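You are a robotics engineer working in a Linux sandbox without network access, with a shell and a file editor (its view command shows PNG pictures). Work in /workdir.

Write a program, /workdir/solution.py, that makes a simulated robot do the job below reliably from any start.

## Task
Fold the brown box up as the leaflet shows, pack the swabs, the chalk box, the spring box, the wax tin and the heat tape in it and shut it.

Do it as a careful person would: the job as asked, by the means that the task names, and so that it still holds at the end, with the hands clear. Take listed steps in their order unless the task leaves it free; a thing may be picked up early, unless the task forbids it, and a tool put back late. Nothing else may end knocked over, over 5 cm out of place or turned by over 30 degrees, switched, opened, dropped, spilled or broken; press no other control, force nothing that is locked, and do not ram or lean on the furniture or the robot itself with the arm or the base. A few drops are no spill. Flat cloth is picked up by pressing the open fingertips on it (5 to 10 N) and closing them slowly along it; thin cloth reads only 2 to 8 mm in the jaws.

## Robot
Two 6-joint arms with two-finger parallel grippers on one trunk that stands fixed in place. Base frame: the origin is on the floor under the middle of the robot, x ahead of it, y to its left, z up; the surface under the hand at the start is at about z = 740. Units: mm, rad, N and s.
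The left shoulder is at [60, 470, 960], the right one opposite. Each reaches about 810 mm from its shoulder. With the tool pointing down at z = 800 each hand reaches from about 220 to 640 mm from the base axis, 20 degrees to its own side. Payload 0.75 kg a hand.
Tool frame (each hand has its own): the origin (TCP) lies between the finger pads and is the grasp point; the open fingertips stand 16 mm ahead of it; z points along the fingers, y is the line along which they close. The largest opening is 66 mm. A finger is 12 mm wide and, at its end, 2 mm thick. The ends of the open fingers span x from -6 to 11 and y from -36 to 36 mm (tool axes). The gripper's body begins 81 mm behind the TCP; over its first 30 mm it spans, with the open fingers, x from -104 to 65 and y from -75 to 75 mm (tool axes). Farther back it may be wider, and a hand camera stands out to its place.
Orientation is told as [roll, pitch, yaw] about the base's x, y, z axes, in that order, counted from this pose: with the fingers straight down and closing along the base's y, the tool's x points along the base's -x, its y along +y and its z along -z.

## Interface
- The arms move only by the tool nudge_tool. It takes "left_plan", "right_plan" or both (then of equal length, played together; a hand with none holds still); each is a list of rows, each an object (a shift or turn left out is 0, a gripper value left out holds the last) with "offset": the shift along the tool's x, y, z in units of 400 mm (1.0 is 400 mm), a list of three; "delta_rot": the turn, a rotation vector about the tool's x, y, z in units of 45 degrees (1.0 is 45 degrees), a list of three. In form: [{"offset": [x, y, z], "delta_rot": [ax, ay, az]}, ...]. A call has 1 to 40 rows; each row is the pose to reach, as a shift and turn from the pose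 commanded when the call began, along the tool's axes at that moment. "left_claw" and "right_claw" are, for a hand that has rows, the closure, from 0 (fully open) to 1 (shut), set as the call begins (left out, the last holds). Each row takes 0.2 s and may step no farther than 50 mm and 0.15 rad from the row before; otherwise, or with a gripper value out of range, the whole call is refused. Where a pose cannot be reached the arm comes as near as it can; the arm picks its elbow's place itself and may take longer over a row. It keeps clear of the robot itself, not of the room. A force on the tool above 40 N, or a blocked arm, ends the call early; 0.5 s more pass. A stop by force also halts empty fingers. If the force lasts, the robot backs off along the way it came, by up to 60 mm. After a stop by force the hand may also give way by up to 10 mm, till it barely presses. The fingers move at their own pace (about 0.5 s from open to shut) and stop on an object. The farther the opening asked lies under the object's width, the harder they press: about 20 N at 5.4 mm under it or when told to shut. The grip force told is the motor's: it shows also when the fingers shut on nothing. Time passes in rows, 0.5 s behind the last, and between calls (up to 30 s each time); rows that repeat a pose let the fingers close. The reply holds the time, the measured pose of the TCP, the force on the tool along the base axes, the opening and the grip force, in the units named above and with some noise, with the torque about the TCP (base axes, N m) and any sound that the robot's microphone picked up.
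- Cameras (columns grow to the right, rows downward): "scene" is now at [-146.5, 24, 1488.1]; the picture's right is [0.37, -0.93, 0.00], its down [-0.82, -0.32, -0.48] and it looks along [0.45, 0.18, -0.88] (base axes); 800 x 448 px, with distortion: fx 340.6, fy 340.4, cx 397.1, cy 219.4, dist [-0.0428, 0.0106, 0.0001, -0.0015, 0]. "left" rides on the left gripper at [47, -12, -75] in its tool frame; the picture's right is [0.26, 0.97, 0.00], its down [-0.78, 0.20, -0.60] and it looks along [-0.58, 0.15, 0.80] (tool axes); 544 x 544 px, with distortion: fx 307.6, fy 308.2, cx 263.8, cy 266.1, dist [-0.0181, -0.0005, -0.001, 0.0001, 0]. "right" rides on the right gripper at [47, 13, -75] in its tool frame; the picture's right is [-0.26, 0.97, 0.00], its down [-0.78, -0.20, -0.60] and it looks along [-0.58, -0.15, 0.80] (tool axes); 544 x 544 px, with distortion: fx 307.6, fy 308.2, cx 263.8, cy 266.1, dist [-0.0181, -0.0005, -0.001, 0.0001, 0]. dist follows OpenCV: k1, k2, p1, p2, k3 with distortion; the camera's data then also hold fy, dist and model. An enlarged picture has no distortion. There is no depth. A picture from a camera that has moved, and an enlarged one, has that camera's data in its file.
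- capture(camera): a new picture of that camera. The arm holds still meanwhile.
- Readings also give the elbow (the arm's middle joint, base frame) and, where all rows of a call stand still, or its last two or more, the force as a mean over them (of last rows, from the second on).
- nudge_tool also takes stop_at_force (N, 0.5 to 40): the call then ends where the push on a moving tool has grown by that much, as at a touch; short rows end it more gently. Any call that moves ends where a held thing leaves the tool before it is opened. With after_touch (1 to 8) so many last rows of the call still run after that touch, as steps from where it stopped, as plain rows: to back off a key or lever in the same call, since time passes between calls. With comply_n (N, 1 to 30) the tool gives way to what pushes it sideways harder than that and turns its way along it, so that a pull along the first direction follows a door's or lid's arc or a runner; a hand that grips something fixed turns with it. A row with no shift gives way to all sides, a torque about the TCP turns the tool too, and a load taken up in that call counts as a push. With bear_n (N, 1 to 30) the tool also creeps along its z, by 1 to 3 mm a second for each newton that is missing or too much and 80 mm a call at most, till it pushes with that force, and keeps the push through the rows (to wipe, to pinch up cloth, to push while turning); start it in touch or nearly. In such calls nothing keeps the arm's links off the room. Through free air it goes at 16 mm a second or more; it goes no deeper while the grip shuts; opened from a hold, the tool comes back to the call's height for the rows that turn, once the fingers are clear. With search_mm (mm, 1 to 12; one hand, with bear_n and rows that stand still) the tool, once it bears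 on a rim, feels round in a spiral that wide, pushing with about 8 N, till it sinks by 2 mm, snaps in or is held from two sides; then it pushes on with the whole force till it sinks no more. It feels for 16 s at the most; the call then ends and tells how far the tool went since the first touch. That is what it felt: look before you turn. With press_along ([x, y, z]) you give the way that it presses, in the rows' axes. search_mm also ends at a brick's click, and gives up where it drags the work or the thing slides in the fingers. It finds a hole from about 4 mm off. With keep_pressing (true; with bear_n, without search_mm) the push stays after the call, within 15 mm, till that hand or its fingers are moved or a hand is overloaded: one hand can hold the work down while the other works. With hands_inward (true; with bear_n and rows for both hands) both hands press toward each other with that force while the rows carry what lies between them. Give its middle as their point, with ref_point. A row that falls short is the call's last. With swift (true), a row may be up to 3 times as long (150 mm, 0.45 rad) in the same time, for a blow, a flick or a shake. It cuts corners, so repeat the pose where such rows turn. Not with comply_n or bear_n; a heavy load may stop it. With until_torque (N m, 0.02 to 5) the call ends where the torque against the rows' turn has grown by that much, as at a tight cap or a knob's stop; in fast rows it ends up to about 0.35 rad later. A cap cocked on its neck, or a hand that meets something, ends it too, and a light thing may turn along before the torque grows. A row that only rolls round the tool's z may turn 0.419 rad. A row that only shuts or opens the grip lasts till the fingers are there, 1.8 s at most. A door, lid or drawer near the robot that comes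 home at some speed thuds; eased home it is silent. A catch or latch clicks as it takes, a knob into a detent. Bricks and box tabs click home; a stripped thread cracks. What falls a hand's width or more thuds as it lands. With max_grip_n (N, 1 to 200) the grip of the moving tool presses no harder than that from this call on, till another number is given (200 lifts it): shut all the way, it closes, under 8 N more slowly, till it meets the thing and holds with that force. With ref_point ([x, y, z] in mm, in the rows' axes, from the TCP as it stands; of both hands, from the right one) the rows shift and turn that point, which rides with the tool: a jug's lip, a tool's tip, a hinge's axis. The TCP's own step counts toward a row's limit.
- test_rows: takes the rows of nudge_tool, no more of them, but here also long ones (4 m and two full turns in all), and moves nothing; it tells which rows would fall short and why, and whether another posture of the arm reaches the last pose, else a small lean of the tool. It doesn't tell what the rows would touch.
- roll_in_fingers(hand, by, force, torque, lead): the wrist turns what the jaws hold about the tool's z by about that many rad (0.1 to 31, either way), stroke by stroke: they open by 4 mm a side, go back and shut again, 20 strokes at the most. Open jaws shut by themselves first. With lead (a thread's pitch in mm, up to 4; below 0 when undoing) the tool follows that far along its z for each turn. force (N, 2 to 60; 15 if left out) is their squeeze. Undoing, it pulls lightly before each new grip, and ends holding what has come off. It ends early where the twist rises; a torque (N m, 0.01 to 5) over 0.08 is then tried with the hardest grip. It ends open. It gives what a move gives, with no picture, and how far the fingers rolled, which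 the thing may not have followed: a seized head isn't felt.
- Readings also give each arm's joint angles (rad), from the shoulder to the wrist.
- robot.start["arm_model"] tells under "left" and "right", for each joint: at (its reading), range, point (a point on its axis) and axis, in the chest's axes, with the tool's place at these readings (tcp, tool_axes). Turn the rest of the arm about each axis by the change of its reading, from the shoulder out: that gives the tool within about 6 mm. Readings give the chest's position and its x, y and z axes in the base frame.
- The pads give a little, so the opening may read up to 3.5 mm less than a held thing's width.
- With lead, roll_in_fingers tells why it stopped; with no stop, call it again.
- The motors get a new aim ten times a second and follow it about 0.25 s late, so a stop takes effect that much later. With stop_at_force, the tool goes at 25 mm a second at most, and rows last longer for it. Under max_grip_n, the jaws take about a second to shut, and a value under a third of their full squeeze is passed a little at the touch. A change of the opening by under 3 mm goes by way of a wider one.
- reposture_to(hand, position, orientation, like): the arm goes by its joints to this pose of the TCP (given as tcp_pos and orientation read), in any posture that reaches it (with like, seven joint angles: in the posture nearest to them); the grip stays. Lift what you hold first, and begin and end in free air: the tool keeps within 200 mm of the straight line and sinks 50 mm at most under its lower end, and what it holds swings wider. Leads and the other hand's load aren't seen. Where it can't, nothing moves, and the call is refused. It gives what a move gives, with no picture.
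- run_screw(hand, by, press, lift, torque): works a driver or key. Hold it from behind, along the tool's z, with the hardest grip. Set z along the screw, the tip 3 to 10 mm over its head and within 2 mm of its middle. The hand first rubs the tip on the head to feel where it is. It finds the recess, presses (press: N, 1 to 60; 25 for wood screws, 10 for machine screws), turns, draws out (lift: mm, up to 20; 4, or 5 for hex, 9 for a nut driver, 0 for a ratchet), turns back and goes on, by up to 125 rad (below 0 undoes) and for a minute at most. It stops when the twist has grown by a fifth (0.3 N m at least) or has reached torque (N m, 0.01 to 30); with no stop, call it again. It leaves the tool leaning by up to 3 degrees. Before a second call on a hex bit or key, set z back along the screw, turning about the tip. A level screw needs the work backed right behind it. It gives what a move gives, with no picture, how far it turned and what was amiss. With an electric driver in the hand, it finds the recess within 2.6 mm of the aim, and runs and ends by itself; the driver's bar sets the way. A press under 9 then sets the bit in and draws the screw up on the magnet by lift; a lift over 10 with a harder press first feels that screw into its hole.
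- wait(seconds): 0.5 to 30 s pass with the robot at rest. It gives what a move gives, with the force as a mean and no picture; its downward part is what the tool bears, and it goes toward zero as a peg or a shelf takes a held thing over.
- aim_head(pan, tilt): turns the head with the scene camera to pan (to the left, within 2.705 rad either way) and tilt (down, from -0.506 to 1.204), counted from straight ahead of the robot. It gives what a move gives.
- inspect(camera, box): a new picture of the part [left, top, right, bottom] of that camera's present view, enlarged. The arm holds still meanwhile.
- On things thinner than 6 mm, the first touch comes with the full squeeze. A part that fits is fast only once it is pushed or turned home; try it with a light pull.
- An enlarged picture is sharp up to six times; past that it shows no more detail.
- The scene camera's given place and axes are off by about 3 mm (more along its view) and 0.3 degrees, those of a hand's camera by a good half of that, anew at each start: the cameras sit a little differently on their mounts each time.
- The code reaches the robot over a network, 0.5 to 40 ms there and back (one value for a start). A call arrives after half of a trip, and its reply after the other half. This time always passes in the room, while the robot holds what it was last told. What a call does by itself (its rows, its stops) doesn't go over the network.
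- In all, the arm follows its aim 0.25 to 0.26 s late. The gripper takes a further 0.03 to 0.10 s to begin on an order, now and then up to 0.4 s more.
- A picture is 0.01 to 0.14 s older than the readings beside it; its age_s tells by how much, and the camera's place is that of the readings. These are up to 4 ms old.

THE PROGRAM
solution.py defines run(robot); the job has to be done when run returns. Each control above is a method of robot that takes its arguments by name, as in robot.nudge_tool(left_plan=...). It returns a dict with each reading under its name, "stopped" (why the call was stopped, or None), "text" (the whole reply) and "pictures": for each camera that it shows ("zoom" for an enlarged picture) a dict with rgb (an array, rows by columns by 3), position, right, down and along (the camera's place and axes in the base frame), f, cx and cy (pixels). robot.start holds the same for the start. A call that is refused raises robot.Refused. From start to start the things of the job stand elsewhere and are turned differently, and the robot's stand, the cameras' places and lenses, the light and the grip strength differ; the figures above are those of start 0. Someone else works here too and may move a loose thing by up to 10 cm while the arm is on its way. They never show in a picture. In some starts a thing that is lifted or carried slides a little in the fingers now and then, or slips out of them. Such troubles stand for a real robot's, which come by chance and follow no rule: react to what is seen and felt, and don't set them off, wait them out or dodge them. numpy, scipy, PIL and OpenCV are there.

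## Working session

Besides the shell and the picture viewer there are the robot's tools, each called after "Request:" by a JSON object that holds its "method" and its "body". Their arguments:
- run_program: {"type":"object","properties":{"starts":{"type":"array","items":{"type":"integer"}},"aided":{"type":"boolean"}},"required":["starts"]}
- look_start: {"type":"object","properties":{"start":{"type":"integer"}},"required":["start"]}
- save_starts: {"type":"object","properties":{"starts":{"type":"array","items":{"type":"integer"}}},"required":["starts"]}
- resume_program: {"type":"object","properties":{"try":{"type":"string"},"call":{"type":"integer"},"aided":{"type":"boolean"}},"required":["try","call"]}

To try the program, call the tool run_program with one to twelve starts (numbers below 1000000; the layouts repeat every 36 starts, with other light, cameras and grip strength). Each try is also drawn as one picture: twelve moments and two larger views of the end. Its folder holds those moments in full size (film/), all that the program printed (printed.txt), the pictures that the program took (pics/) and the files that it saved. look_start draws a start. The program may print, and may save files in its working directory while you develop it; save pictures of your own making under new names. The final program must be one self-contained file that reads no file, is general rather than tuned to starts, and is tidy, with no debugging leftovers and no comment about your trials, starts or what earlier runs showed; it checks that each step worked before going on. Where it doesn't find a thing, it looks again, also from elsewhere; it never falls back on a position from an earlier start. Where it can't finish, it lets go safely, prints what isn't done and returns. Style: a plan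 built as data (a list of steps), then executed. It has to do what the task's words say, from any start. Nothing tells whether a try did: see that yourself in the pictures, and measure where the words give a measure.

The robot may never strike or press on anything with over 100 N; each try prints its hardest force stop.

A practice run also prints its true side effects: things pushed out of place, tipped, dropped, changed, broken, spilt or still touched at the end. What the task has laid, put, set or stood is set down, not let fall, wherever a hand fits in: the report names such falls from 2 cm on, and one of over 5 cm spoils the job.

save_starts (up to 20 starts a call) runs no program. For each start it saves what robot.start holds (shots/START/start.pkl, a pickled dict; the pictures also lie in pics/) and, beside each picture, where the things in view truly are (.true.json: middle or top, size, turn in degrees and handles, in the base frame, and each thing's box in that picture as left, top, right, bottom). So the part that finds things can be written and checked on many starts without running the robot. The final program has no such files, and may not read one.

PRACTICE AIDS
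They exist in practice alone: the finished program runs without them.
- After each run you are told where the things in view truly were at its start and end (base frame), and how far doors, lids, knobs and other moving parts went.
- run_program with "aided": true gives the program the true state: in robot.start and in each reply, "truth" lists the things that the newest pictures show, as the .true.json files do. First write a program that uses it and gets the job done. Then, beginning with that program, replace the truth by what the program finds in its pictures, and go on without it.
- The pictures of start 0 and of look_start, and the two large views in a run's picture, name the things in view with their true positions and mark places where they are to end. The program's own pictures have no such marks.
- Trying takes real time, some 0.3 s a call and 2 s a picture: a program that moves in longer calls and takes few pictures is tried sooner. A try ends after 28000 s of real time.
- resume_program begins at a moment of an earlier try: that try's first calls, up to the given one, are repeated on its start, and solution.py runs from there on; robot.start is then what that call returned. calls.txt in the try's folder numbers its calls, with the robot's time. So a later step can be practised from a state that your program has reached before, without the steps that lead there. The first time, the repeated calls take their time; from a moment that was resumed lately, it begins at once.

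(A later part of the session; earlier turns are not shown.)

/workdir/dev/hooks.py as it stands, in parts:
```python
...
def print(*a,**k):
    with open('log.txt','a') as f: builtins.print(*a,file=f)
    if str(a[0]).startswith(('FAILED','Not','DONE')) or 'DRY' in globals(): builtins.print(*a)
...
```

```bash
cd /workdir && cat src/s5_fold.py src/s6_lid.py
```

```text
# ---------------------------------------------------------------- folding

SIDES_POSE = (414, -212, 0)        # here the right hand reaches both side walls


def check(holds, complaint):
    if not holds:
        raise Failed(complaint)


def easiest(arm, place, rot):
    """The tool axes, or the same with the fingers swapped, whichever twists the wrist less."""
    options = [(abs(q[5]), k) for k in (1, -1) for q in [arm.posture(place, rot * (k, k, 1))] if q is not None]
    if not options:
        raise Unreachable(f'the {arm.name} hand cannot reach {np.round(place)}')
    return rot * (min(options)[1], min(options)[1], 1)


def hover(job, arm, pose_for, width=OPEN):
    """Goes to pose_for() and measures the box from there; follows it if it has been moved meanwhile."""
    for _ in range(3):
        arm.travel(*pose_for(), width=width)
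        if job.track(arm) < 15:
            return
    raise Failed('the box does not stay in its place')


def pin(job, arm, x, y, lean, toward, force=17, width=OPEN):
    """Holds a flat part of the box down with both fingertips, side by side across the box."""
    def pose(z):
        yaw = job.box.pose[2] + toward
        return job.box.at(x, y, z), downward(yaw, lean, yaw)

    arm.work_with()
    hover(job, arm, lambda: pose(80), width)
    arm.press(*pose(CARD + 5 * sind(lean)), force)


def lift_off(arm, height=80):
    arm.shift(Z * (TABLE + height - arm.aim[0][2]), speed=120, push=0 * Z)


def slide_blank(job):
    """Slides the flat box, with two fingertips on its middle, to where the far side wall is in reach."""
    arm = job.right
    for _ in range(4):
        way = np.r_[SIDES_POSE[:2] - job.box.pose[:2], 0] - X * (8 + 0.9 * max(job.box.pose[2], 0))
        if abs(way[0]) < 14 and abs(way[1]) < 25:
            return
        pin(job, arm, 0, -70, 0, 0, force=12)
        arm.shift(way, push=arm.push + 3 * unit(way))
        lift_off(arm)
        job.box.pose[:2] += way[:2]
        job.track(arm)
    raise Failed('the flat box does not slide into reach')


class Crease:
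    """The right hand's work on an outer panel that is hinged to a part lying flat.

    Places are (out, up) from the crease; a roll tilts the hand about the crease, over the flat part.
    """

    def __init__(self, job, name, spot, length):
        self.job, self.arm, self.name, self.spot, self.length = job, job.right, name, np.r_[spot, 0], length
        self.arm.work_with()
        self.side = 1
        self.side = np.sign(easiest(self.arm, self.at(0, 20), self.rot(0))[:, 1] @ self.out)

    @property
    def out(self):
        return self.job.box.rot @ PANELS[self.name][2]

    @property
    def angle(self):
        return self.job.box.angles[self.name]

    def at(self, out, up):
        return self.job.box.at(*self.spot) + self.out * out + Z * up

    def rot(self, roll):
        return frame(self.out * sind(roll) - Z * cosd(roll), self.side * (self.out * cosd(roll) + Z * sind(roll)))

    def pose(self, out, up, roll):
        return self.at(out, up), self.rot(roll)

    def measure(self, expected, **others):
        self.job.box.angles.update({self.name: expected}, **others)
        self.job.track(self.arm, (self.name, *others))

    def stroke(self, roll):
        """One fingertip holds the flat part down while the other takes the panel up by its edge."""
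        arm, middle, flat = self.arm, self.length + 3 - OPEN / 2, self.angle < 6
        arm.work_with()
        arm.move(self.pose(middle + 3, 30, -2))
        arm.press(*self.pose(middle, 1.8, -2), 24)
        arm.shift(-3 * self.out, width=28, push=arm.push - 4 * self.out, grip=13 if flat else 9)
        arm.work_with(-self.side * (arm.width / 2 + 1))
        heel = arm.aim[0] - self.out * (0 if flat else 4)
        arm.move((heel, self.rot(roll)), spin=22)
        self.job.wait(1)
        arm.stay(push=-5 * Z)
        arm.move((heel + 8 * Z, self.rot(0.6 * roll)), width=OPEN, push=0 * Z)
        arm.work_with()
        arm.move(self.pose(self.length - 25, 55, 0), grip=200, spin=40)
        self.measure(12 if flat else 31)

    def prise(self, enough, first_roll=22):
        """Raises the panel stroke by stroke till it stays above the angle `enough`."""
        hover(self.job, self.arm, lambda: self.pose(self.length - 25, 80, 0))
        for _ in range(9):
            if self.angle > enough:
                return
            self.stroke(first_roll if self.angle < 6 else 43)
        raise Failed(f'the {self.name} does not come up')

    def grip(self):
        """Takes the raised panel between the jaws; the working point is then on the crease."""
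        arm, height = self.arm, self.length * sind(self.angle)
        if self.angle > 60:
            up = self.length - 22
            arm.approach(self.pose(5, up, -10))
            arm.stay(width=0)
        else:
            out, up = self.length * cosd(self.angle) - 0.27 * height + 4, self.length - height + 3
            arm.work_with(self.side * (out / 2 + 5))
            arm.approach(self.pose(out + 11, 35, -15), self.pose(out + 3, 12, -15), self.pose(out, 3, -15), width=out + 11)
            arm.work_with()
            arm.stay(width=0)
            arm.move(self.pose(8, up, -10), speed=30)
        check(arm.width > 1, f'the {self.name} is not between the jaws')
        arm.work_with(z=up)

    def let_go(self):
        self.arm.work_with()
        self.arm.move(self.pose(-5, self.length - 5, 10), self.pose(-15, 90, 0), width=OPEN, spin=40, push=0 * Z)


def fold_side(job, name):
    """Raises a side wall, draws the box straight by it, and bends it far enough over to stay up."""
    crease, arm = Crease(job, name, (PANELS[name][1][0], -40), 48.2), job.right
    crease.prise(24)
    crease.grip()
    job.box.pose = np.array(SIDES_POSE, float)
    arm.approach(crease.pose(0, 2.5, 0))
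    arm.move(crease.pose(0, 2.5, 48), push=-6 * Z)
    job.wait(8)
    arm.move(crease.pose(0, 2.5, 0), spin=40, push=0 * Z)
    crease.let_go()
    crease.measure(78)
    check(crease.angle > 65, f'the {name} does not stay up')


def square_up(job, name):
    """Presses a side wall inward with the shut fingertips, so far that it springs back to a right angle."""
    crease, arm = Crease(job, name, PANELS[name][1][:2], 48.2), job.right

    def pose(angle):
        return crease.pose(41 * cosd(angle) + 4 * sind(angle), 1.5 + 41 * sind(angle) - 1.5 * cosd(angle), 0)

    hover(job, arm, lambda: crease.pose(22, 85, 0), width=0)
    for force in (22, 23, 26):
        arm.approach(crease.pose(22, 85, 0), crease.pose(22, 42, 0))
        arm.move(*[pose(angle) for angle in np.linspace(85, 153, 7)], speed=40)
        arm.stay(push=-force * Z - 5 * crease.out)
        job.wait(5)
        arm.move(pose(120), crease.pose(-10, 85, 0), push=0 * Z)
        crease.measure(90, **{name.replace('side', ear): -16 for ear in ('front ear', 'back ear')})
        if crease.angle > 89.5:
            return
    raise Failed(f'the {name} does not stay upright')


def fold_ear(job, name, over):
    """Takes an upright ear between the jaws and turns it inward about its crease, to the angle `over`."""
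    arm, (across, along) = job.right, np.sign(PANELS[name][1][:2])

    def pose(angle, up=25):
        way = job.box.rot @ (-across * sind(angle), along * cosd(angle), 0)
        return job.box.at(108 * across, 93.2 * along, up) + 44 * way, frame(way * 0.18 - Z, across * np.cross(way, Z))

    start, rest = job.box.angles[name], 0.65 * over - 14
    arm.work_with()
    hover(job, arm, lambda: pose(start, 85), width=38)
    arm.approach(pose(start))
    arm.stay(width=0)
    check(arm.width > 1, f'the {name} is not between the jaws')
    arm.move(*[pose(angle) for angle in np.linspace(start, over, 12)], spin=42)
    job.wait(2)
    check(arm.width > 1, f'the {name} has slipped from the jaws')
    arm.move(*[pose(angle) for angle in np.linspace(over - 10, rest, 5)], spin=42)
    job.box.angles[name] = rest
    arm.move(pose(rest, 85), width=38, speed=90)


def fold_ears(job, side):
    """The left hand holds the front flap down while the right folds the two ears of one side wall."""
    pin(job, job.left, 58 if side == 'near' else -40, 180, 35, -90)
    square_up(job, f'{side} side')
    fold_ear(job, f'{side} back ear', 157)
    fold_ear(job, f'{side} front ear', 157)
    job.right.shift(-90 * Y, speed=150)
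    lift_off(job.left)


def on_front(job, front, top, inner, lean, depth=13):
    """The left hand's pose with a fingertip on the outside of the inner wall, `depth` from its edge."""
    total = front + top + inner
    chain = ((48, front), (6.8, front + top), (45.3, total), (-depth, max(total, 114 - lean)), (CARD / 2, total - 90))
    y, z = sum(length * np.array([cosd(angle), sind(angle)]) for length, angle in chain)
    return job.box.at(0, 96.6 + y, CARD / 2 + z), downward(job.box.pose[2], lean, job.box.pose[2] - 90)


def slide_box(job, pose):
    """The right hand, which holds the floor down, slides the box to the pose."""
    arm = job.right
    for _ in range(3):
        before, (place, rot) = job.box, arm.aim
        if norm(pose - before.pose) < 10:
            return
        job.box = Box(pose, before.angles)
        spin = job.box.rot @ before.rot.T
        goal = job.box.at(0, 0) + spin @ (place - before.at(0, 0))
        arm.stay(push=-10 * Z)
        arm.move((goal, spin @ rot), push=-10 * Z + 3 * unit(goal - place), speed=50)
        arm.accept_place()
        arm.stay(push=-20 * Z)
        job.track()
    check(norm(pose - job.box.pose) < 20, 'the box does not slide to its place')


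def raise_front(job):
    """Prises up the edge of the inner wall; the shut left fingers go under it and take the front wall up."""
    arm = job.left
    job.park(arm)
    Crease(job, 'wall top', (-15, 148), 48.7).prise(9.5, first_roll=36)
    pin(job, job.right, 0, -62, 35, 90, force=20, width=36)
    slide_box(job, job.packing_pose - 160 * Y)
    top, inner = job.box.angles['wall top'], job.box.angles['inner wall']
    arm.work_with(-2)
    hover(job, arm, lambda: (job.box.at(0, 230, 70), on_front(job, 0, 0, 0, 42)[1]), width=0)
    place, rot = on_front(job, 0, top, inner, 42)
    arm.approach((place + 25 * job.box.rot[:, 1], rot))
    arm.move((place, rot), speed=30, push=-4 * job.box.rot[:, 1])
    arm.move(*[on_front(job, front, top + 6, inner + 6, 42) for front in range(10, 91, 10)], speed=45)
    job.wait(2)
    arm.move(*[on_front(job, front, top, inner, 36) for front in (70, 50, 35)], speed=80, push=0 * Z)
    job.box.angles['front wall'] = 48
    job.track(arm, ('front wall', 'wall top'))
    arm.shift(170 * Y + 40 * Z, speed=150)
    check(job.box.angles['front wall'] > 30, 'the front wall does not stay up')


def roll_front(job):
    """One left finger rolls the inner wall over the ears and pushes it into its slots."""
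    slide_box(job, job.packing_pose)
    arm, ahead = job.left, job.box.rot[:, 1]
    start, top, inner = (job.box.angles[name] for name in ('front wall', 'wall top', 'inner wall'))
    arm.work_with(-OPEN / 2 - 1)
    hover(job, arm, lambda: (job.box.at(0, 190, 100), on_front(job, 0, 0, 0, 25)[1]))
    arm.approach(on_front(job, start - 10, top, inner, 25), width=OPEN)
    arm.move(*[on_front(job, front, top + 6, inner + 6, 25, 17) for front in np.linspace(start, 90, 5)], speed=45, push=-2 * ahead)
    arm.move(*[on_front(job, 90, bend, inner + 13, 32 - bend / 4, 15) for bend in np.linspace(top + 12, 90, 7)], speed=30,
             push=-4 * Z - 2 * ahead)
    arm.move(*[on_front(job, 90, 90, bend, 12 - bend / 6, 16 - bend / 8) for bend in (25, 35, 45, 55, 65, 70)], speed=30, push=-8 * Z + 2 * ahead)
    arm.stay(width=0, push=-4 * Z)
    job.box.angles.update({'front wall': 90, 'wall top': 70, 'inner wall': 110})
    job.box.pose[:2] += 14 * ahead[:2]
    check(5 < arm.width < 11, 'the inner wall does not lie against the ears')


def seat_tabs(job):
    """While the left jaws hold the double wall shut, the right fingertips press its top and so the tabs home."""
    arm = job.right

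    def pose(z):
        return job.box.at(-80, 91, z), downward(job.box.pose[2] + 90, 27, job.box.pose[2])

    lift_off(arm, 100)
    arm.travel(job.box.at(-80, -30, 100), pose(0)[1], width=0)
    hover(job, arm, lambda: pose(80), width=0)
    arm.press(*pose(54), 22)
    job.left.stay(width=0, grip=6)
    job.left.stay(width=OPEN, grip=200, push=0 * Z)
    lift_off(arm, 100)
    arm.shift(-130 * Y, speed=120)
    lift_off(job.left, 100)
    check(job.sounds.count('click') >= 2, 'the tabs have not clicked home')
    job.box.angles.update({'wall top': 82, 'inner wall': 98, 'near side': 89, 'far side': 89})


# ---------------------------------------------------------------- the lid

def on_back(job, back, lid, flap=None, lean=42, depth=13):
    """The right hand's pose with the fingertips on the outside of the flap or else the lid, `depth` from its edge."""
    chain = [(48.2, back), (175, back + lid)] + ([] if flap is None else [(39.5, back + lid + flap)])
    total = chain[-1][1]
    chain += [(-depth, max(total, 114 - lean)), (CARD / 2, total - 90)]
    y, z = sum(length * np.array([cosd(angle), sind(angle)]) for length, angle in chain)
    return job.box.at(0, -96.6 - y, CARD / 2 + z), downward(job.box.pose[2], lean, job.box.pose[2] + 90)


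def hold_front(job):
    """The left jaws take the finished front wall and press it on the table."""
    arm = job.left

    def pose(z):
        return job.box.at(0, 93.2, z), downward(job.box.pose[2])

    arm.work_with()
    hover(job, arm, lambda: pose(85), width=40)
    arm.press(*pose(CARD), 14)
    arm.stay(width=0)


def raise_back(job):
    """Prises up the edge of the flap, and with the fingertips under it takes the lid and the back wall up."""
    arm = job.right
    hold_front(job)
    Crease(job, 'flap', (0, -327.5), 39.5).prise(20)
    flap, ahead = job.box.angles['flap'], job.box.rot[:, 1]
    arm.work_with(2)
    place, rot = on_back(job, 0, 0, flap)
    arm.move((place - 30 * ahead + 50 * Z, rot), width=0)
    arm.approach((place - 25 * ahead, rot))
    arm.move((place, rot), speed=30, push=2 * ahead)
    arm.move(*[on_back(job, back, min(back, 10), flap) for back in range(5, 91, 5)], speed=110, push=0 * Z)
    job.wait(2)
    arm.move(*[on_back(job, back, 0, flap) for back in range(90, 24, -5)], speed=140)
    job.box.angles.update({'back wall': 35, 'lid': 8})
    job.track(arm, ('back wall', 'lid', 'flap'))


def fold_in(job, name, spot, pointing, over):
    """Takes a panel of the raised lid at a spot, the fingers pointing along it, and turns it in to the angle `over`."""
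    arm, rest = job.right, 0.65 * over - 12

    def pose(angle, back=0):
        rot, shift = job.box.bent(name, angle).frames()[name]
        along = rot @ (cosd(pointing), sind(pointing), 0)
        return rot @ np.r_[spot, CARD / 2] + shift - back * along, frame(along, cosd(pointing) * rot[:, 2])

    arm.work_with()
    start = max(job.box.angles[name], 20)
    arm.travel(*pose(start, 70), width=OPEN)
    job.track(arm, ('back wall', 'lid', 'flap'))
    arm.approach(pose(start, 50), pose(start), width=40)
    arm.stay(width=0)
    check(arm.width > 1, f'the {name} is not between the jaws')
    arm.move(*[pose(angle) for angle in np.linspace(start, over, 12)], spin=42)
    job.wait(6)
    check(arm.width > 1, f'the {name} has slipped from the jaws')
    arm.move(*[pose(angle) for angle in np.linspace(over - 10, rest, 5)], spin=42)
    job.box.angles[name] = rest
    arm.stay(width=30)
    arm.move(pose(rest, 110), speed=90)
    job.track(arm, ('back wall', 'lid', 'flap', name))


def flatten_flap(job):
    """One finger turns the flap on toward the lid; then the jaws press the two flat together."""
    arm, width = job.right, 50

    def pose(angle, back=0):
        frames = job.box.bent('flap', angle).frames()
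        (rot, shift), lid = frames['flap'], frames['lid'][0]
        along = lid @ (cosd(70), sind(70), 0)
        return rot @ (0, -355, 0) + shift - back * along, frame(along, lid[:, 2])

    arm.work_with(width / 2)
    start = job.box.angles['flap']
    arm.shift(-100 * job.box.rot[:, 1], speed=120)
    arm.travel(*pose(start, 70), width=width)
    arm.approach(pose(start, 10))
    arm.move(*[pose(angle) for angle in np.linspace(start, 145, 6)], speed=30)
    arm.stay(width=0)
    job.wait(2)
    arm.stay(width=width)
    arm.move(pose(100), pose(90, 70))
    job.box.angles['flap'] = 100
    job.track(arm, ('back wall', 'lid', 'flap'))


def release_front(job):
    """The left hand lets go of the front wall."""
    arm = job.left
    arm.accept_place()
    arm.stay(push=0 * Z)
    arm.stay(width=40)
    lift_off(arm, 100)


def from_front(job, y, z):
    """The left hand's pose with both fingertips side by side along the front wall, pointing in over it."""
    yaw = job.box.pose[2]
    return job.box.at(0, y, z), downward(yaw + 90, 42, yaw - 90)


def shut_lid(job):
    """The right hand swings the lid over and presses it home; the left holds the box till the wings are inside."""
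    arm, other = job.right, job.left
    other.work_with()
    hover(job, other, lambda: from_front(job, 110, 100))
    back, lid = job.box.angles['back wall'], job.box.angles['lid']

    def on_lid(total):
        bend = max(total - 90, lid + np.clip((total - back - lid) / 3, 0, 20))
        return on_back(job, total - bend, bend, lean=np.clip(104 - total, 42, 40 + total), depth=25)

    other.press(*from_front(job, 86, 54), 24)
    other.stay(push=-13 * Z)
    arm.work_with(2)
    place, rot = on_lid(back + lid - 8)
    arm.travel(place - 90 * job.box.rot[:, 1] + 30 * Z, rot, width=0)
    arm.approach((place, rot))
    arm.move(*[on_lid(total) for total in np.linspace(back + lid, 147, 20)], speed=110)
    other.move(from_front(job, 92, 62), from_front(job, 140, 100), push=0 * Z)
    arm.move(*[on_lid(total) for total in (155, 164, 170, 175, 181)], speed=35)
    job.wait(8)
    arm.move(on_lid(170), on_lid(150))
    job.box.angles.update({'back wall': 90, 'lid': 90, 'near wing': 88, 'far wing': 88})
    job.park(arm)
    job.track(other, ('lid',))
    check(job.box.angles['lid'] > 84, 'the lid does not stay shut')
    job.park(other)
```

```bash
cd /workdir && cat src/s7_things.py src/s8_plan.py dev/hooks.py dev/e1.py mk.sh dev/ed.py dev/dryall.sh; ls dev
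```

```text
# ---------------------------------------------------------------- finding the things

COMPASS = np.array([(cosd(a), sind(a)) for a in range(0, 360, 10)])


class Thing:
    """A thing to pack.  Boxes are known by their hue, round things by their rims; `pose` is x, y, yaw."""

    def __init__(self, name, size, hues=None, hole=None):
        self.name, self.hues, self.hole, self.pose = name, hues, hole, None
        self.length, self.width, self.height = size
        self.round = hues is None

    def outline(self, pose=None, z=0.0):
        x, y, yaw = self.pose if pose is None else pose
        ring = COMPASS if self.round else np.clip(1.6 * COMPASS, -1, 1)
        return np.c_[ring * (self.length, self.width) / 2, np.full(len(ring), z)] @ turn(Z, yaw).T + (x, y, TABLE)

    def find(self, view, area):
        """Takes the pose in which the view shows the thing inside the polygon `area`; tells whether it does."""
        low, high = area.min(0) - 50, area.max(0) + 50
        cells = np.stack(np.meshgrid(np.arange(low[0], high[0]), np.arange(low[1], high[1])), -1)
        layers = view.from_above(np.dstack([view.warm, view.green, view.light]), cells, TABLE + self.height)
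        allowed = cv2.fillConvexPoly(np.zeros(cells.shape[:2], np.uint8), (area - low).astype(np.int32), 1) > 0
        pose = (self._by_rim if self.round else self._by_hue)(view, cells, allowed, *layers.transpose(2, 0, 1))
        if pose is not None:
            yaw = 0 if self.pose is None else self.pose[2]
            self.pose = np.r_[pose[:2], yaw + (0 if self.round else wrap(pose[2] - yaw, 180))]
        return pose is not None

    def _by_hue(self, view, cells, allowed, warm, green, light):
        hue = np.degrees(np.arctan2(green, warm))
        coloured = (np.hypot(warm, green) > 0.2) & (hue > self.hues[0]) & (hue < self.hues[1]) & (light > 0.25)
        count, blobs = cv2.connectedComponents(cv2.dilate(coloured.astype(np.uint8), np.ones((7, 7))))
        found = []
        for points in (cells[coloured & (blobs == k)] for k in range(1, count)):
            if not 150 < len(points) < 4000:
                continue
            middle, sides, angle = cv2.minAreaRect(points.astype(np.float32))
            seen = np.sort(points @ COMPASS.T, axis=0)[-3]

            def errors(values):
                corners = np.vstack([self.outline(values[:3], z) for z in (0, self.height)])
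                shadow = view.on_plane(view.project(corners), TABLE + self.height)[:, :2]
                return np.r_[(shadow @ COMPASS.T).max(0) + values[3] - seen, 2 * values[3]]

            for yaw in (angle, angle + 90):
                fit = least_squares(errors, [*middle, yaw, 0], loss='soft_l1', max_nfev=25)
                if map_coordinates(allowed, (fit.x[:2] - cells[0, 0])[::-1, None], order=0)[0]:
                    found.append((fit.cost, *fit.x[:3]))
        self.score = min(found)[0] if found else -1
        return np.array(min(found)[1:]) if found and min(found)[0] < 30 else None

    def _by_rim(self, view, cells, allowed, warm, green, light):
        def around(layer, radius):
            layer = cv2.GaussianBlur(layer, (0, 0), 1.2)
            return np.array([np.roll(layer, -np.round(radius * way).astype(int), (1, 0)) for way in COMPASS[::2]])

        if self.hole:
            red = light * np.exp(warm / 2)
            step = np.sort(around(red, self.hole / 2 + 3) - around(red, self.hole / 2 - 3), axis=0)
            allowed = allowed & (np.sort(around(warm, (self.hole + self.width) / 4), axis=0)[2] > 0.35)
        else:
            step = np.sort(around(light, self.width / 2 - 3) - around(light, self.width / 2 + 2), axis=0)
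            allowed = allowed & (np.sort(around(np.hypot(warm, green), self.width / 2 - 3), axis=0)[-2] < 0.25)
        score = step[1:10].mean(0) * allowed
        self.score = score.max()
        return np.r_[cells[score > 0.9 * score.max()].mean(0), 0] if score.max() > 0.11 else None


def things_to_pack():
    things = (Thing('swabs', (85, 34, 20), hues=(90, 150)), Thing('chalk box', (62, 40, 18), hues=(14.5, 45)),
              Thing('spring box', (55, 40, 20), hues=(-45, -10)), Thing('wax tin', (50, 50, 20)),
              Thing('heat tape', (52, 52, 19), hole=24))
    return {thing.name: thing for thing in things}


def survey(job):
    """Views of the whole table: first from the head, then from the left hand at several places."""
    for arm in job.arms:
        job.park(arm)
    for right, left in ((-150, 400), (-560, 0)):
        yield job.close_up(block((250, 720), (right, left), (TABLE, TABLE)))
    for y in (300, 120, -20):
        place = np.array([370, y, TABLE + 210])
        job.left.travel(place, downward(bearing(job.left, place)), width=OPEN)
        yield job.look(job.left)


def find_things(job, *names):
    """Searches the table for the things."""
    missing = [job.things[name] for name in names]
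    for view in survey(job):
        missing = [thing for thing in missing if not thing.find(view, job.table)]
        if not missing:
            return
    raise Failed(f'the {missing[0].name} is nowhere to be seen')


def spot_nearby(job, arm, thing):
    """Looks for the thing about where it was, from the hand and else from the head."""
    area = thing.pose[:2] + 120 * COMPASS
    return (thing.find(job.look(arm), area)
            or thing.find(job.close_up(np.c_[area, np.full(len(area), TABLE)]), area))


# ---------------------------------------------------------------- carrying the things

SLOTS = {'swabs': (-5, 22, -82), 'chalk box': (56, 31, 0), 'spring box': (-48, -49, -90), 'wax tin': (36, -48, -75),
         'heat tape': (-60, 25, 0)}
GRIPS = [(tilt, flip) for tilt in (0, 12, 22, 30, 37) for flip in (0, 180)]
GRIP_DEPTH = 7


def holding(pose, grip, up=0, back=0):
    """The hand's pose with this grip on a thing at the pose; or `up` above it, or `back` along the fingers."""
    (x, y, yaw), (tilt, flip) = pose, grip
    rot = downward(yaw + flip, tilt, yaw)
    return (x, y, TABLE + 11 + tilt / 25 + up) - back * rot[:, 2], rot


def effort(arm, pose, grip, walls=None):
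    """How hard it is for the arm to take a thing from the pose or to set it down there."""
    low = arm.posture(*holding(pose, grip))
    high = None if low is None else arm.posture(*holding(pose, grip, up=70))
    if high is None:
        return np.inf
    hull = arm.hull_at(low)
    room = min(room_around(hull), walls.query(hull)[0].min() - 12 if walls else 10)
    return np.exp(6 * (0.7 - high[2])) + (low[5] / 2.4) ** 6 + low[3] ** 4 / 4 + max(0, 10 - room) / 2


def plan_carry(job, thing, goals, into_box):
    """The easiest arm, grip and turn of the grip about the thing that take it to one of the goals, and that goal."""
    best, plan, walls = 9, None, cKDTree(job.box.surface())
    for arm in job.arms:
        arm.work_with(z=-GRIP_DEPTH)
        for grip in GRIPS[:6] if into_box else GRIPS:
            cost, twist = min((effort(arm, thing.pose + twist * Z, grip, walls) + grip[0] / 25, twist)
                              for twist in range(0, 360, 15 if thing.round else 180))
            for price, goal in goals:
                total = cost + price + (cost + price < best and effort(arm, goal, grip, None if into_box else walls))
                if total < best:
                    best, plan = total, (arm, grip, twist, goal)
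    return plan


class Space:
    """The room on the table for a thing, between the other things and the points `taken`."""

    def __init__(self, job, thing, taken):
        others = [other.outline() for other in job.things.values() if other is not thing]
        self.job, self.thing, self.taken = job, thing, cKDTree(np.vstack([taken, *others])[:, :2])

    def room(self, pose):
        outline = self.thing.outline(pose)[:, :2]
        to_edge = min(cv2.pointPolygonTest(self.job.table, tuple(point), True) for point in outline[::2])
        return min(self.taken.query(outline)[0].min(), to_edge + 8, 45)

    def free_places(self):
        """Poses with room for the fingers too, each with a price for being far off or cramped."""
        places = []
        for spot in block((290, 590), (-150, 330), (0, 0)):
            distance = min(norm((spot - shoulder)[:2]) for shoulder in SHOULDER.values())
            for pose in (spot + bearing(arm, spot) * Z for arm in self.job.arms):
                room = self.room(pose)
                if room > 26:
                    places.append((distance / 150 - room / 25, tuple(pose)))
        return sorted(places)

    def best_slide(self, heading):
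        """The free way back against the heading that gains most in nearness and room."""
        start, ways = self.thing.pose, []
        for angle in range(-75, 76, 15):
            for length in range(10, 101, 10):
                way = -length * turn(Z, heading + angle)[:, 0]
                room = self.room(start + way)
                if room < 8:
                    break
                ways.append((length * cosd(angle) + 3 * min(room, 28), tuple(way)))
        check(ways, f'there is no room to move the {self.thing.name}')
        return np.array(max(ways)[1])


def take(job, thing, goals, into_box=False):
    """Picks the thing up with a grip that suits one of the goals.  Returns arm, grip and goal, or None if none does."""
    for _ in range(4):
        plan, before = plan_carry(job, thing, goals, into_box), thing.pose
        if not plan:
            return None
        arm, grip, twist, goal = plan
        job.park(job.other(arm))
        arm.travel(*holding(thing.pose + twist * Z, grip, back=75), width=OPEN)
        if not spot_nearby(job, arm, thing):
            find_things(job, thing.name)
        elif norm(thing.pose - before) < 18:
            pose = thing.pose + twist * Z
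            arm.approach(holding(pose, grip, back=25), holding(pose, grip), width=thing.width + 16, speed=70)
            arm.stay(width=0)
            tcp, rot = forward(arm.name, arm.q + arm.offsets)
            if not abs(arm.width - thing.width) < 6:
                arm.stay(width=OPEN)
            arm.move(holding(pose, grip, up=65), speed=80)
            if abs(arm.width - thing.width) < 6:
                arm.load, thing.pose = (thing.outline() - tcp) @ rot, None
                return arm, grip, goal
    raise Failed(f'the {thing.name} cannot be picked up')


def set_down(job, thing, arm, grip, pose, level):
    """Lowers the held thing onto a surface `level` above the table, lets go and looks where it lies."""
    check(abs(arm.width - thing.width) < 6, f'the {thing.name} has slipped from the fingers')
    arm.approach(holding(pose, grip, up=65), holding(pose, grip, up=level + 24))
    arm.move(holding(pose, grip, up=level - 1.5), speed=30, push=-2 * Z)
    held = abs(arm.width - thing.width) < 6
    arm.stay(width=thing.width + 9)
    arm.load, thing.pose = arm.load[:0], np.array(pose, float)
    arm.move(holding(pose, grip, up=8, back=70), speed=80, push=0 * Z)
    check(held, f'the {thing.name} has slipped from the fingers')


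def draw_nearer(job, thing):
    """Slides a thing that no grip reaches toward an arm, with the fingertips on its top."""
    before = thing.pose
    arm = job.left if norm((before - SHOULDER['left'])[:2]) < 718 else job.right
    heading = bearing(arm, before)
    rot = downward(heading, 42, heading)
    job.park(job.other(arm))
    arm.work_with()
    arm.travel(np.r_[before[:2], TABLE + 30] - 60 * rot[:, 2], rot, width=OPEN)
    if spot_nearby(job, arm, thing) and norm(thing.pose - before) < 18:
        way = Space(job, thing, job.box.surface()).best_slide(heading)
        arm.stay(width=14)
        arm.press(np.r_[thing.pose[:2], TABLE + thing.height + 3], rot, 6)
        arm.shift(way, push=arm.push + 2 * unit(way), speed=45)
        arm.accept_place()
        arm.shift(20 * Z - 60 * rot[:, 2], push=0 * Z)
        thing.pose = thing.pose + way
    find_things(job, thing.name)


def put_aside(job, thing, taken):
    """Moves the thing to a free place on the table that is easy to reach."""
    plan = take(job, thing, Space(job, thing, taken).free_places())
    if not plan:
        return draw_nearer(job, thing)
    arm, grip, goal = plan
    arm.travel(*holding(goal, grip, up=65))
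    set_down(job, thing, arm, grip, goal, 0)


def swept_area(job):
    """Points on the table that the box and the left fingers will pass over while it is folded."""
    stations, (x, y, _) = [job.box.pose, (*SIDES_POSE[:2], job.box.pose[2]), SIDES_POSE], job.packing_pose
    points = [Box(pose).rims()[::4] for a, b in zip(stations, stations[1:]) for pose in np.linspace(a, b, 9)]
    return np.vstack(points + [block((x - 130, x + 125), (-300, y + 115), (0, 0))])


def clear_space(job):
    """Moves those things aside that lie where the box is to be folded."""
    find_things(job, *job.things)
    taken = swept_area(job)
    near = cKDTree(taken[:, :2])
    for _ in range(5):
        in_way = [thing for thing in job.things.values() if near.query(thing.outline()[:, :2])[0].min() < 15]
        if not in_way:
            return
        for thing in sorted(in_way, key=lambda thing: -thing.pose[1]):
            put_aside(job, thing, taken)
        find_things(job, *job.things)
    raise Failed('things lie in the way')


def pack(job, name):
    """Sets the thing into its slot in the box; first nearer on the table, if no one grip suits both places."""
    thing, (x, y, yaw) = job.things[name], SLOTS[name]

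    def slot(twist):
        return np.r_[job.box.at(x, y)[:2], job.box.pose[2] + yaw + twist]

    if thing.pose is None:
        find_things(job, name)
    for _ in range(6):
        plan = take(job, thing, [(0, slot(0)), (0, slot(180))], into_box=True)
        if plan:
            break
        put_aside(job, thing, job.box.surface())
    check(plan, f'there is no way to pack the {name}')
    arm, grip, twist = *plan[:2], plan[2][2] - slot(0)[2]
    hover(job, arm, lambda: holding(slot(twist), grip, up=70), width=None)
    set_down(job, thing, arm, grip, slot(twist), CARD)
    if not spot_nearby(job, arm, thing):
        find_things(job, name)
    check(norm(thing.pose[:2] - slot(0)[:2]) < 14, f'the {name} does not lie in its place')


# ---------------------------------------------------------------- the plan

PLAN = [
    ('find the flat box', find_blank),
    ('calibrate the arms on it', calibrate),
    ('make room for folding', clear_space),
    ('slide the flat box into reach', slide_blank),
    ('fold up the far side wall', fold_side, 'far side'),
    ('fold up the near side wall', fold_side, 'near side'),
    ('fold in the near ears', fold_ears, 'near'),
    ('fold in the far ears', fold_ears, 'far'),
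    ('fold up the front wall', raise_front),
    ('roll it over', roll_front),
    ('press its tabs into the slots', seat_tabs),
    ('fold up the back wall', raise_back),
    ('fold in the far wing', fold_in, 'far wing', (132, -293), 102, 147),
    ('fold in the near wing', fold_in, 'near wing', (-132, -293), 75, 147),
    ('fold in the flap', fold_in, 'flap', (50, -345), 50, 140),
    ('crease the flap', flatten_flap),
    ('let go of the front wall', release_front),
    *((f'pack the {name}', pack, name) for name in SLOTS),
    ('shut the lid', shut_lid),
]
# ---- DEV
import builtins
def print(*a,**k):
    with open('log.txt','a') as f: builtins.print(*a,file=f)
    if str(a[0]).startswith(('FAILED','Not','DONE')) or 'DRY' in globals(): builtins.print(*a)
import sys,pickle,os,re; sys.path.insert(0,'/workdir/dev')
from vis0 import true_box
np.set_printoptions(precision=1,suppress=True,linewidth=200)
SHORT={'right side':'nS','left side':'fS','front wall':'FW','back wall':'BW','wall top':'WT','inner wall':'IW','right front ear':'nF','left front ear':'fF','right back ear':'nB','left back ear':'fB','lid':'lid','lid flap':'flap','right lid wing':'nW','left lid wing':'fW'}
class D: n=0; t=0; truth=[]; ang={}; snaps=[]; log=[]; views=[]; box=None; verbose=False; things={}; shown={}; steps=0
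def tstr(full=False):
    if D.box is None: return ''
    return 'B%.0f,%.0f,%.0f,%.0f t%d '%(*D.box['centre'],wrap(D.box['yaw']+180),D.box['tilt'])+' '.join('%s=%.0f'%(k,v) for k,v in D.ang.items() if (abs(v)>1.5 if full else abs(v-D.shown.get(k,0))>1.5) and not D.shown.update({k:v}))
def st(tag,a): print(D.n,'%.0f'%D.t,tag,a.name[0],'e',a.pose[0]-a.aim[0],'z%.1f'%(a.pose[0][2]-740),'w',a.width,'F',np.round(a.force).astype(int),tstr())
class Spy:
    def __init__(s,robot): s.r=robot; s.start=robot.start; s.Refused=robot.Refused; s.note(robot.start)
    def note(s,r):
        D.t=r.get('time_s',D.t)
        if r.get('truth'):
            D.truth=r['truth']; D.ang={}
            for t in r['truth']:
                D.things[t['name']]=t
                if t['name']=='brown box': D.box=t
            for k,v in SHORT.items():
                for t in r['truth']:
                    if t['name'][10:]==k: D.ang[v]=t['now']
    def __getattr__(s,name):
        def f(**k):
            r=getattr(s.r,name)(**k); D.n+=1; s.note(r); D.last=r
            ex=[l for l in r.get('text','').split('\n') if re.search('sound|heard|short|click',l)]
            if r.get('stopped') or ex: print('!!',D.n,str(r.get('stopped'))[:90],str(ex)[:200])
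            return r
        return f
Arm.strain=0
_play0=Arm._play
def _play1(a,*p,**k):
    try: _play0(a,*p,**k)
    finally:
        D.log.append((D.n,a.name,a.q,a.goal,a.order,a.heading,a.force,a.width,a.run,a.push,a.strain,a.lost))
        if D.verbose:
            f=sys._getframe(1)
            while f.f_code.co_name in('move','stay','swing','travel','approach','settle','press','shift'): g=f; f=f.f_back
            st(f'{f.f_code.co_name}+{f.f_lineno-f.f_code.co_firstlineno}',a)
Arm._play=_play1
_look0=Rig.look
def _look1(*p,**k): v=_look0(*p,**k); D.views.append(v); return v
Rig.look=_look1
def tile(im,tag):
    s=min(533/im.shape[1],299/im.shape[0]); im=cv2.resize(im,None,fx=s,fy=s,interpolation=cv2.INTER_AREA)[:299,:533]; o=np.zeros((299,533,3),np.uint8); o[:im.shape[0],:im.shape[1]]=im
    cv2.putText(o,tag,(4,14),0,.5,(255,0,0),1,cv2.LINE_AA); D.snaps.append(o)
    k=(len(D.snaps)-1)//9; S=D.snaps[k*9:]; S=S+[o*0]*(-len(S)%3)
    cv2.imwrite(f'snaps{k}.jpg',np.vstack([np.hstack(S[i:i+3]) for i in range(0,len(S),3)])[...,::-1])
def snap(job,tag,P=None,span=133,cam='scene'):
    if cam=='scene':
        u,v=job.overview.project(P); u=np.clip(u,span/2,799-span/2); v=np.clip(v,span*.28,447-span*.28)
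        im=job.call('inspect',camera='scene',box=[int(u-span/2),int(v-span*.28),int(u+span/2),int(v+span*.28)])['pictures']['zoom']['rgb']
    else: im=job.call('capture',camera=cam)['pictures'][cam]['rgb'][40:400]
    tile(im,tag); 
def draw(v,box):
    im=np.clip(v.rgb,0,255).astype(np.uint8)
    for P,c in((v.edges,(255,0,0)),(v.silhouette(box)[1],(0,0,255))):
        for p in P: cv2.circle(im,tuple(np.round(p).astype(int).tolist()),1,c,-1)
    return im
class _P(pickle.Pickler):
    def persistent_id(s,o):
        if isinstance(o,Spy): return 'spy'
        if isinstance(o,type) and globals().get(o.__name__) is o and o.__module__==Arm.__module__: return o.__name__
def save(job,name):
    _P(open(name+'.pkl','wb')).dump((job,D.n,D.log,D.steps)); print('CHECKPOINT',name,D.n,'%.0f'%D.t,tstr(True))
def load(robot,path):
    spy=Spy(robot) if robot else None
    class U(pickle.Unpickler):
        def persistent_load(s,k): return spy if k=='spy' else globals()[k]
    job,D.n,D.log,D.steps=U(open('/workdir/runs/'+path+'.pkl','rb')).load(); return job
_track0=Job.track
def _track1(job,*p,**k):
    n=len(D.views)
    try: return _track0(job,*p,**k)
    finally:
        V=D.views[n:]
        print(D.n,'%.0f'%D.t,'track',job.box.pose,' '.join('%s=%.0f(%.0f)'%(''.join(w[0] for w in k.split()),job.box.angles[k],v) for k,v in job.doubt.items() if len(p)>1 and k in p[1]),*[v.votes(job.box) for v in V],'|',tstr())
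        if D.verbose>1:
            for v in V: tile(draw(v,job.box),str(D.n))
Job.track=_track1
_find0=Thing.find
def _find1(t,v,area):
    r=_find0(t,v,area); T=D.things.get(t.name)
    print(D.n,'find',t.name,v.camera,r and t.pose,'%.2f'%t.score,T and (T['centre'],T['yaw'],T['tilt']))
    return r
Thing.find=_find1
def steps(job,plan,upto=99):
    job.robot.note(job.robot.start)
    for k,(_,f,*args) in list(enumerate(plan))[D.steps:upto]:
        try: f(job,*args)
        except Failed as e: print('FAILED',k,f.__name__,e); snap(job,'failed',(400,-100,740),300); save(job,'fail'); return
        D.steps=k+1; save(job,f'c{k+1}')
    print('DONE',tstr(True))
def run(robot):
    job=Job(Spy(robot)); D.verbose=1
    steps(job,PLAN)
cd /workdir; cat src/s*.py dev/hooks.py dev/e1.py > solution.py
def edit(f,*pairs):
    s=open(f).read()
    for a,b in zip(pairs[::2],pairs[1::2]):
        assert s.count(a)==1,(f,a,s.count(a)); s=s.replace(a,b)
    open(f,'w').write(s)
def between(f,a,b,new):
    s=open(f).read(); i=s.index(a); j=len(s) if b is None else s.index(b,i+1)
    open(f,'w').write(s[:i]+new+s[j:])
cd /workdir; for s in ${@:-$(seq 0 35)}; do echo $s; done | OMP_NUM_THREADS=1 xargs -P2 -I{} sh -c 'python3 dev/dry.py {} v >/tmp/dry{}.txt 2>/tmp/dry{}.err'
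for s in ${@:-$(seq 0 35)}; do echo "$s: $(grep -E '^PLAN' /tmp/dry$s.txt | sed -E "s/PLAN (..).*\] (None|\('(.)[a-z]*', \(([0-9]+), ([0-9])).*/\1:\3\4.\5/" | tr '\n' ' ') $(grep -hE 'FAILED|dry ok' /tmp/dry$s.txt) $(grep -E 'DRY|Error' /tmp/dry$s.err | grep -v 'grip+' | cut -c1-90| uniq | head -3)"; done
__pycache__
arm0.py
arm1.py
base0.py
dbg.py
dry.py
dryall.sh
e1.py
ed.py
exp.py
hooks.py
ik1.py
old_square.py
plot.py
rect.png
showlog.py
t1.py
t2.py
t3.py
vis0.py
```

```bash
cd /workdir && for s in 23 6; do echo == $s; awk '/CHECKPOINT c8/{f=1} f' runs/072_start$s/log.txt | cut -c1-170; done
```

```text
== 23
CHECKPOINT c8 264 435 B417,-210,742,1 t0 nS=89 fS=88 nF=87 fF=84 fB=84
265 436 park+3 l e [-1.1 -1.3 -0.9] z141.4 w 65.9 F [ 2 -2 -8] B417,-210,742,1 t0 
266 440 park+5 l e [ 1.3 -0.7 -0.3] z300.9 w 65.9 F [11  0  2] B417,-210,742,1 t0 
267 442 hover+3 r e [-0.6  1.1  0.1] z80.1 w 65.9 F [-2 -3  1] B417,-210,742,1 t0 
269 442 track [ 411.5 -209.9    0.7]  [406  16] [139   2] | B417,-210,742,1 t0 
270 444 stroke+4 r e [ 0.8 -0.6 -0.1] z29.9 w 65.9 F [-11 -13   2] B417,-210,742,1 t0 
271 446 stroke+5 r e [1.  0.6 0.5] z6.3 w 65.9 F [1 0 3] B417,-210,742,1 t0 
272 448 stroke+5 r e [ 0.2 -0.2  0.8] z1.6 w 65.9 F [ 8 10 26] B417,-210,741,1 t0 FW=-0
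273 449 stroke+6 r e [-0.3  0.7  0.2] z1.8 w 63.2 F [12 18 20] B417,-210,742,1 t0 
274 452 stroke+9 r e [-2.5  0.3 -2.7] z0.0 w 48.0 F [ 5  8 18] B416,-219,742,1 t0 WT=17 IW=23
276 455 stroke+11 r e [-2.1 -1.9 -2.1] z0.6 w 28.5 F [-3 -3  3] B416,-220,742,1 t0 WT=6 IW=8
277 457 stroke+12 r e [-0.2 -0.9 -0.2] z10.5 w 65.9 F [-9 -9  3] B416,-226,742,1 t0 
278 459 stroke+14 r e [ 0.2 -0.4 -0. ] z55.0 w 65.9 F [-12 -14   1] B416,-226,742,1 t0 
280 459 track [ 410.9 -227.     0.9] wt=11(1) [257   3] [124   7] | B416,-226,742,1 t0 
281 464 hover+3 r e [ 1.  -0.3 -0. ] z80.0 w 35.9 F [11  2 -6] B416,-226,742,1 t0 
283 464 track [ 410.  -225.3    1. ]  [429  11] [53 46] | B416,-226,742,1 t0 
284 467 pin+8 r e [-2.2 -0.5 -0.9] z9.0 w 35.9 F [-7 -2  6] B416,-226,742,1 t0 
285 468 pin+8 r e [-0.1 -0.1 -1. ] z8.8 w 35.9 F [-4 -2  4] B416,-226,742,1 t0 
286 470 pin+8 r e [ 0.1 -0.2  0.6] z5.4 w 35.9 F [ 4 -1 19] B416,-226,741,1 t0 
287 471 slide_box+10 r e [-0.1 -0.3  0.3] z5.8 w 35.9 F [-3  1  8] B416,-226,741,1 t0 
288 473 slide_box+11 r e [ 0.2 -0.4  0.9] z6.3 w 35.9 F [7 0 2] B388,-200,741,1 t0 
289 474 slide_box+13 r e [-0.1 -0.1 -0.6] z5.7 w 35.9 F [ 6  2 14] B387,-200,741,1 t0 
290 474 track [ 381.9 -200.7    0.6]  [410   5] | B387,-200,741,1 t0 
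291 477 hover+3 l e [ 1.2 -1.8  2.8] z72.8 w 0.0 F [0 0 5] B387,-200,741,1 t0 
293 477 track [ 381.9 -199.9    0.6]  [408   6] [71 11] | B387,-200,741,1 t0 
294 480 raise_front+11 l e [0.5 0.8 4.5] z1.9 w 0.0 F [-12  14  16] B387,-200,741,1 t0 
295 481 raise_front+11 l e [0.9 0.3 4.5] z1.8 w 0.0 F [-14  19  24] B387,-200,741,1 t0 
296 482 raise_front+11 l e [1.  0.1 4.4] z1.8 w 0.0 F [-13  22  26] B387,-200,741,1 t0 
!! 297 stopped in row 3 (left hand): the force on the tool passed its limit at 40 N (the readings []
297 483 raise_front+12 l e [0. 0. 0.] z3.1 w 0.0 F [ 4 -4 -1] B387,-200,741,1 t0 
FAILED 8 raise_front a move ended early: stopped in row 3 (left hand): the force on the tool passed its limit at 40 N (the readings are from after the stop); the commande
CHECKPOINT fail 298 483 B387,-200,741,1 t0 nS=89 fS=88 WT=6 IW=8 fF=84 nB=86 fB=84
== 6
CHECKPOINT c8 258 434 B411,-209,742,1 t0 nS=89 fS=88 nF=87 fF=85 fB=86
259 435 park+3 l e [2.  0.4 0.5] z142.1 w 66.1 F [ 1 -1 -8] B411,-209,742,1 t0 
260 439 park+5 l e [-0.4  0.1 -1.2] z304.6 w 66.1 F [11  0  3] B411,-209,742,1 t0 
261 441 hover+3 r e [1.5 1.8 0.3] z80.3 w 65.9 F [-6 -8  1] B411,-209,742,1 t0 
263 441 track [ 409.5 -208.9    0.6]  [374  12] [131   1] | B411,-209,742,1 t0 
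264 443 stroke+4 r e [ 1.1  1.7 -0.3] z29.7 w 65.9 F [-10 -14   2] B411,-209,742,1 t0 
265 445 stroke+5 r e [-0.4 -0.5 -0.5] z5.3 w 65.9 F [0 1 4] B411,-209,742,1 t0 
266 447 stroke+5 r e [-0.8 -1.5  1.4] z2.2 w 65.7 F [-4 -6 24] B411,-209,742,1 t0 
267 448 stroke+6 r e [-0.9  0.4  0.3] z2.5 w 63.5 F [ 9 18 20] B410,-211,742,1 t0 
268 451 stroke+9 r e [-2.9 -0.7 -4.1] z-0.7 w 47.0 F [ 2  8 18] B410,-217,742,1 t0 WT=12 IW=2
270 453 stroke+11 r e [-3.3 -7.4 -9.2] z-5.8 w 27.7 F [ 1 -2 -2] B409,-216,742,1 t0 WT=9
271 455 stroke+12 r e [-0.3  0.3  0. ] z11.4 w 65.9 F [-9 -8  4] B410,-221,742,1 t0 
272 457 stroke+14 r e [-0.1  0.7  0.5] z55.5 w 65.9 F [ -9 -13   1] B410,-221,742,1 t0 
274 457 track [ 409.5 -220.9    1.1] wt=10(0) [248  10] [127   5] | B410,-221,742,1 t0 
275 462 hover+3 r e [-0.9 -0.1 -0.2] z79.8 w 35.8 F [10  2 -4] B410,-221,742,1 t0 
277 462 track [ 410.1 -219.9    1.1]  [394  12] [63 31] | B410,-221,742,1 t0 
278 465 pin+8 r e [-1.2  0.2 -0.6] z9.2 w 35.8 F [-6 -1  5] B410,-221,742,1 t0 
279 467 pin+8 r e [-0.8 -0.1  1.4] z6.3 w 35.5 F [ 1 -2 23] B410,-221,741,1 t0 
280 468 slide_box+10 r e [-0.1 -0.   0.2] z6.5 w 35.5 F [ 3 -1 11] B410,-221,741,1 t0 
281 470 slide_box+11 r e [-0.7 -0.5  0.5] z6.7 w 35.8 F [ 9 -1  3] B382,-201,741,1 t0 
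282 471 slide_box+13 r e [-0.4 -0.  -0.3] z6.4 w 35.8 F [ 2  1 18] B382,-201,741,1 t0 
283 471 track [ 380.7 -200.5    0.7]  [320   7] | B382,-201,741,1 t0 
284 474 hover+3 l e [-0.5 -0.9 -0. ] z70.0 w 0.0 F [ 2 -2  4] B382,-201,741,1 t0 
286 474 track [ 381.3 -200.9    0.7]  [323   7] [49 18] | B382,-201,741,1 t0 
287 477 raise_front+11 l e [0.9 0.5 5.6] z2.3 w 0.0 F [-9 12 15] B382,-201,741,1 t0 
288 478 raise_front+11 l e [ 1.6 -0.5  5.5] z2.2 w 0.0 F [-12  19  23] B382,-201,741,1 t0 
289 479 raise_front+11 l e [ 1.9 -0.9  5.6] z2.3 w 0.0 F [-14  21  28] B382,-201,741,1 t0 
!! 290 stopped in row 3 (left hand): the force on the tool passed its limit at 40 N (the readings []
290 480 raise_front+12 l e [0. 0. 0.] z5.2 w 0.0 F [ 2 -3  1] B382,-201,741,1 t0 
FAILED 8 raise_front a move ended early: stopped in row 3 (left hand): the force on the tool passed its limit at 40 N (the readings are from after the stop); the commande
CHECKPOINT fail 291 480 B382,-201,741,1 t0 nS=89 fS=88 WT=9 fF=84 nB=87 fB=86
```

```bash
cd /workdir && echo == 26; tail -12 runs/072_start26/log.txt | cut -c1-200; echo == 22; awk '/CHECKPOINT c6/{f=1} f' runs/072_start22/log.txt | cut -c1-200
```

```text
== 26
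107 find spring box scene [574.9  29.3  45.1] 5.17 ([576.0, 25.0, 750.0], -135.0, 0)
107 find wax tin scene [352.  130.7 -48.8] 0.28 ([357.0, 128.0, 750.0], 158.0, 0)
107 find heat tape scene [291.  196.5 -49.7] 0.69 ([294.0, 193.0, 749.0], -125.0, 0)
CHECKPOINT c3 107 182 B386,-295,741,-21 t0 
108 185 hover+3 r e [0.3 0.1 0.1] z80.1 w 65.9 F [2 1 5] B386,-295,741,-21 t0 
110 185 track [ 386.5 -293.1  -21.3]  [303   4] [102   2] | B386,-295,741,-21 t0 
111 188 pin+8 r e [ 0.8 -0.6 -0.4] z6.6 w 65.9 F [0 0 4] B386,-295,741,-21 t0 
112 190 pin+8 r e [ 0.  -1.4  1.9] z3.9 w 65.9 F [ 1  0 31] B386,-295,741,-21 t0 
!! 113 stopped in row 4 (right hand): the force on the tool passed its limit at 40 N (the reading []
113 191 slide_blank+8 r e [0. 0. 0.] z4.3 w 65.5 F [3 1 2] B388,-292,741,-21 t0 
FAILED 3 slide_blank a move ended early: stopped in row 4 (right hand): the force on the tool passed its limit at 40 N (the readings are from after the stop); the commanded pose is now the measured on
CHECKPOINT fail 114 191 B388,-292,741,-21 t0 
== 22
CHECKPOINT c6 201 322 B406,-210,742,2 t0 nS=82 fS=80
203 327 hover+3 l e [-1.4 -0.2 -0. ] z80.0 w 65.8 F [-11  12   4] B406,-210,742,2 t0 
205 327 track [ 403.9 -211.     0.8]  [279  11] [197  13] | B406,-210,742,2 t0 
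206 330 pin+8 l e [-0.1 -0.6  0.3] z10.2 w 65.8 F [-10  10   5] B406,-210,742,2 t0 
207 331 pin+8 l e [0.1 0.  1.4] z6.2 w 65.8 F [ 6 -5 16] B406,-210,742,2 t0 
209 334 hover+3 r e [1.1 0.3 1.5] z86.5 w 0.0 F [ 7  9 -4] B406,-210,742,2 t0 
211 334 track [ 404.9 -213.7    0.8]  [223  13] [26 33] | B406,-210,742,2 t0 
212 336 square_up+9 r e [ 0.  -0.4 -0.6] z41.4 w 0.0 F [2 2 4] B406,-210,742,2 t0 
213 338 square_up+10 r e [-5.6  1.4  4.3] z25.8 w 0.0 F [-16 -12  22] B407,-210,741,2 t0 nS=142 nF=-8 nB=-8
214 339 square_up+11 r e [-4.2  1.4  2.5] z24.0 w 0.0 F [-11  -4  29] B407,-210,741,2 t0 nS=145 nF=-16 nB=-16
216 347 square_up+13 r e [-0.5 -1.8 -4.6] z80.4 w 0.0 F [ 3  3 -7] B407,-210,742,2 t0 nS=89 nF=-18 nB=-18
218 347 track [ 405.6 -213.7    1.1] ns=90(25) nfe=-16(25) nbe=-16(25) [231  20] [29 40] | B407,-210,742,2 t0 
220 354 hover+3 r e [-1.1 -1.4 -0.4] z84.6 w 38.0 F [ 6  5 -4] B407,-210,742,2 t0 
222 354 track [ 404.3 -213.     1.1]  [240  15] [95 22] | B407,-210,742,2 t0 
223 357 fold_ear+11 r e [-1.2  0.5 -0.3] z24.7 w 38.0 F [2 2 4] B407,-210,742,2 t0 
224 358 fold_ear+12 r e [-1.4  0.4 -0.8] z24.2 w 1.8 F [0 0 3] B406,-210,742,2 t0 
226 364 fold_ear+14 r e [1.5 0.2 1.4] z26.4 w 2.1 F [ 4  2 -8] B406,-210,743,1 t0 nS=88 nB=154
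228 370 fold_ear+17 r e [ 0.7 -0.1  0.9] z25.9 w 1.8 F [ 5  4 -5] B406,-210,742,2 t0 nS=90 nB=88
229 372 fold_ear+19 r e [ 1.2  0.6 -0.5] z84.5 w 37.7 F [-2  0 -8] B406,-210,742,2 t0 
230 376 hover+3 r e [0.6 0.9 0.4] z85.4 w 37.7 F [ -5 -10   1] B406,-210,742,2 t0 
234 376 track [ 388.9 -213.1    2.9]  [125 128] [31 88] [217 196] [131 129] | B406,-210,742,2 t0 
FAILED 6 fold_ears the box does not look as it should
CHECKPOINT fail 235 376 B406,-210,742,2 t0 nS=90 fS=80 nF=-18 nB=88
```

```bash
cd /workdir && ls runs/072_start22/pics | tail -12; python3 - <<'E'
import cv2,glob,numpy as np
fs=sorted(glob.glob('runs/072_start22/pics/*.png'))[-7:-1]
print(fs)
ims=[cv2.imread(f) for f in fs]
ims=[cv2.resize(i,None,fx=400/i.shape[0],fy=400/i.shape[0]) for i in ims]
def row(a): 
    r=np.hstack(a); o=np.zeros((400,1800,3),np.uint8); o[:,:min(1800,r.shape[1])]=r[:,:1800]; return o
cv2.imwrite('/tmp/a.jpg',np.vstack([row(ims[:3]),row(ims[3:])]))
E
```

```text
260_right.json
260_right.png
270_zoom.json
270_zoom.png
271_right.json
271_right.png
272_scene.json
272_scene.png
273_zoom.json
273_zoom.png
274_zoom.json
274_zoom.png
['runs/072_start22/pics/259_zoom.png', 'runs/072_start22/pics/260_right.png', 'runs/072_start22/pics/270_zoom.png', 'runs/072_start22/pics/271_right.png', 'runs/072_start22/pics/272_scene.png', 'runs/072_start22/pics/273_zoom.png']
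```

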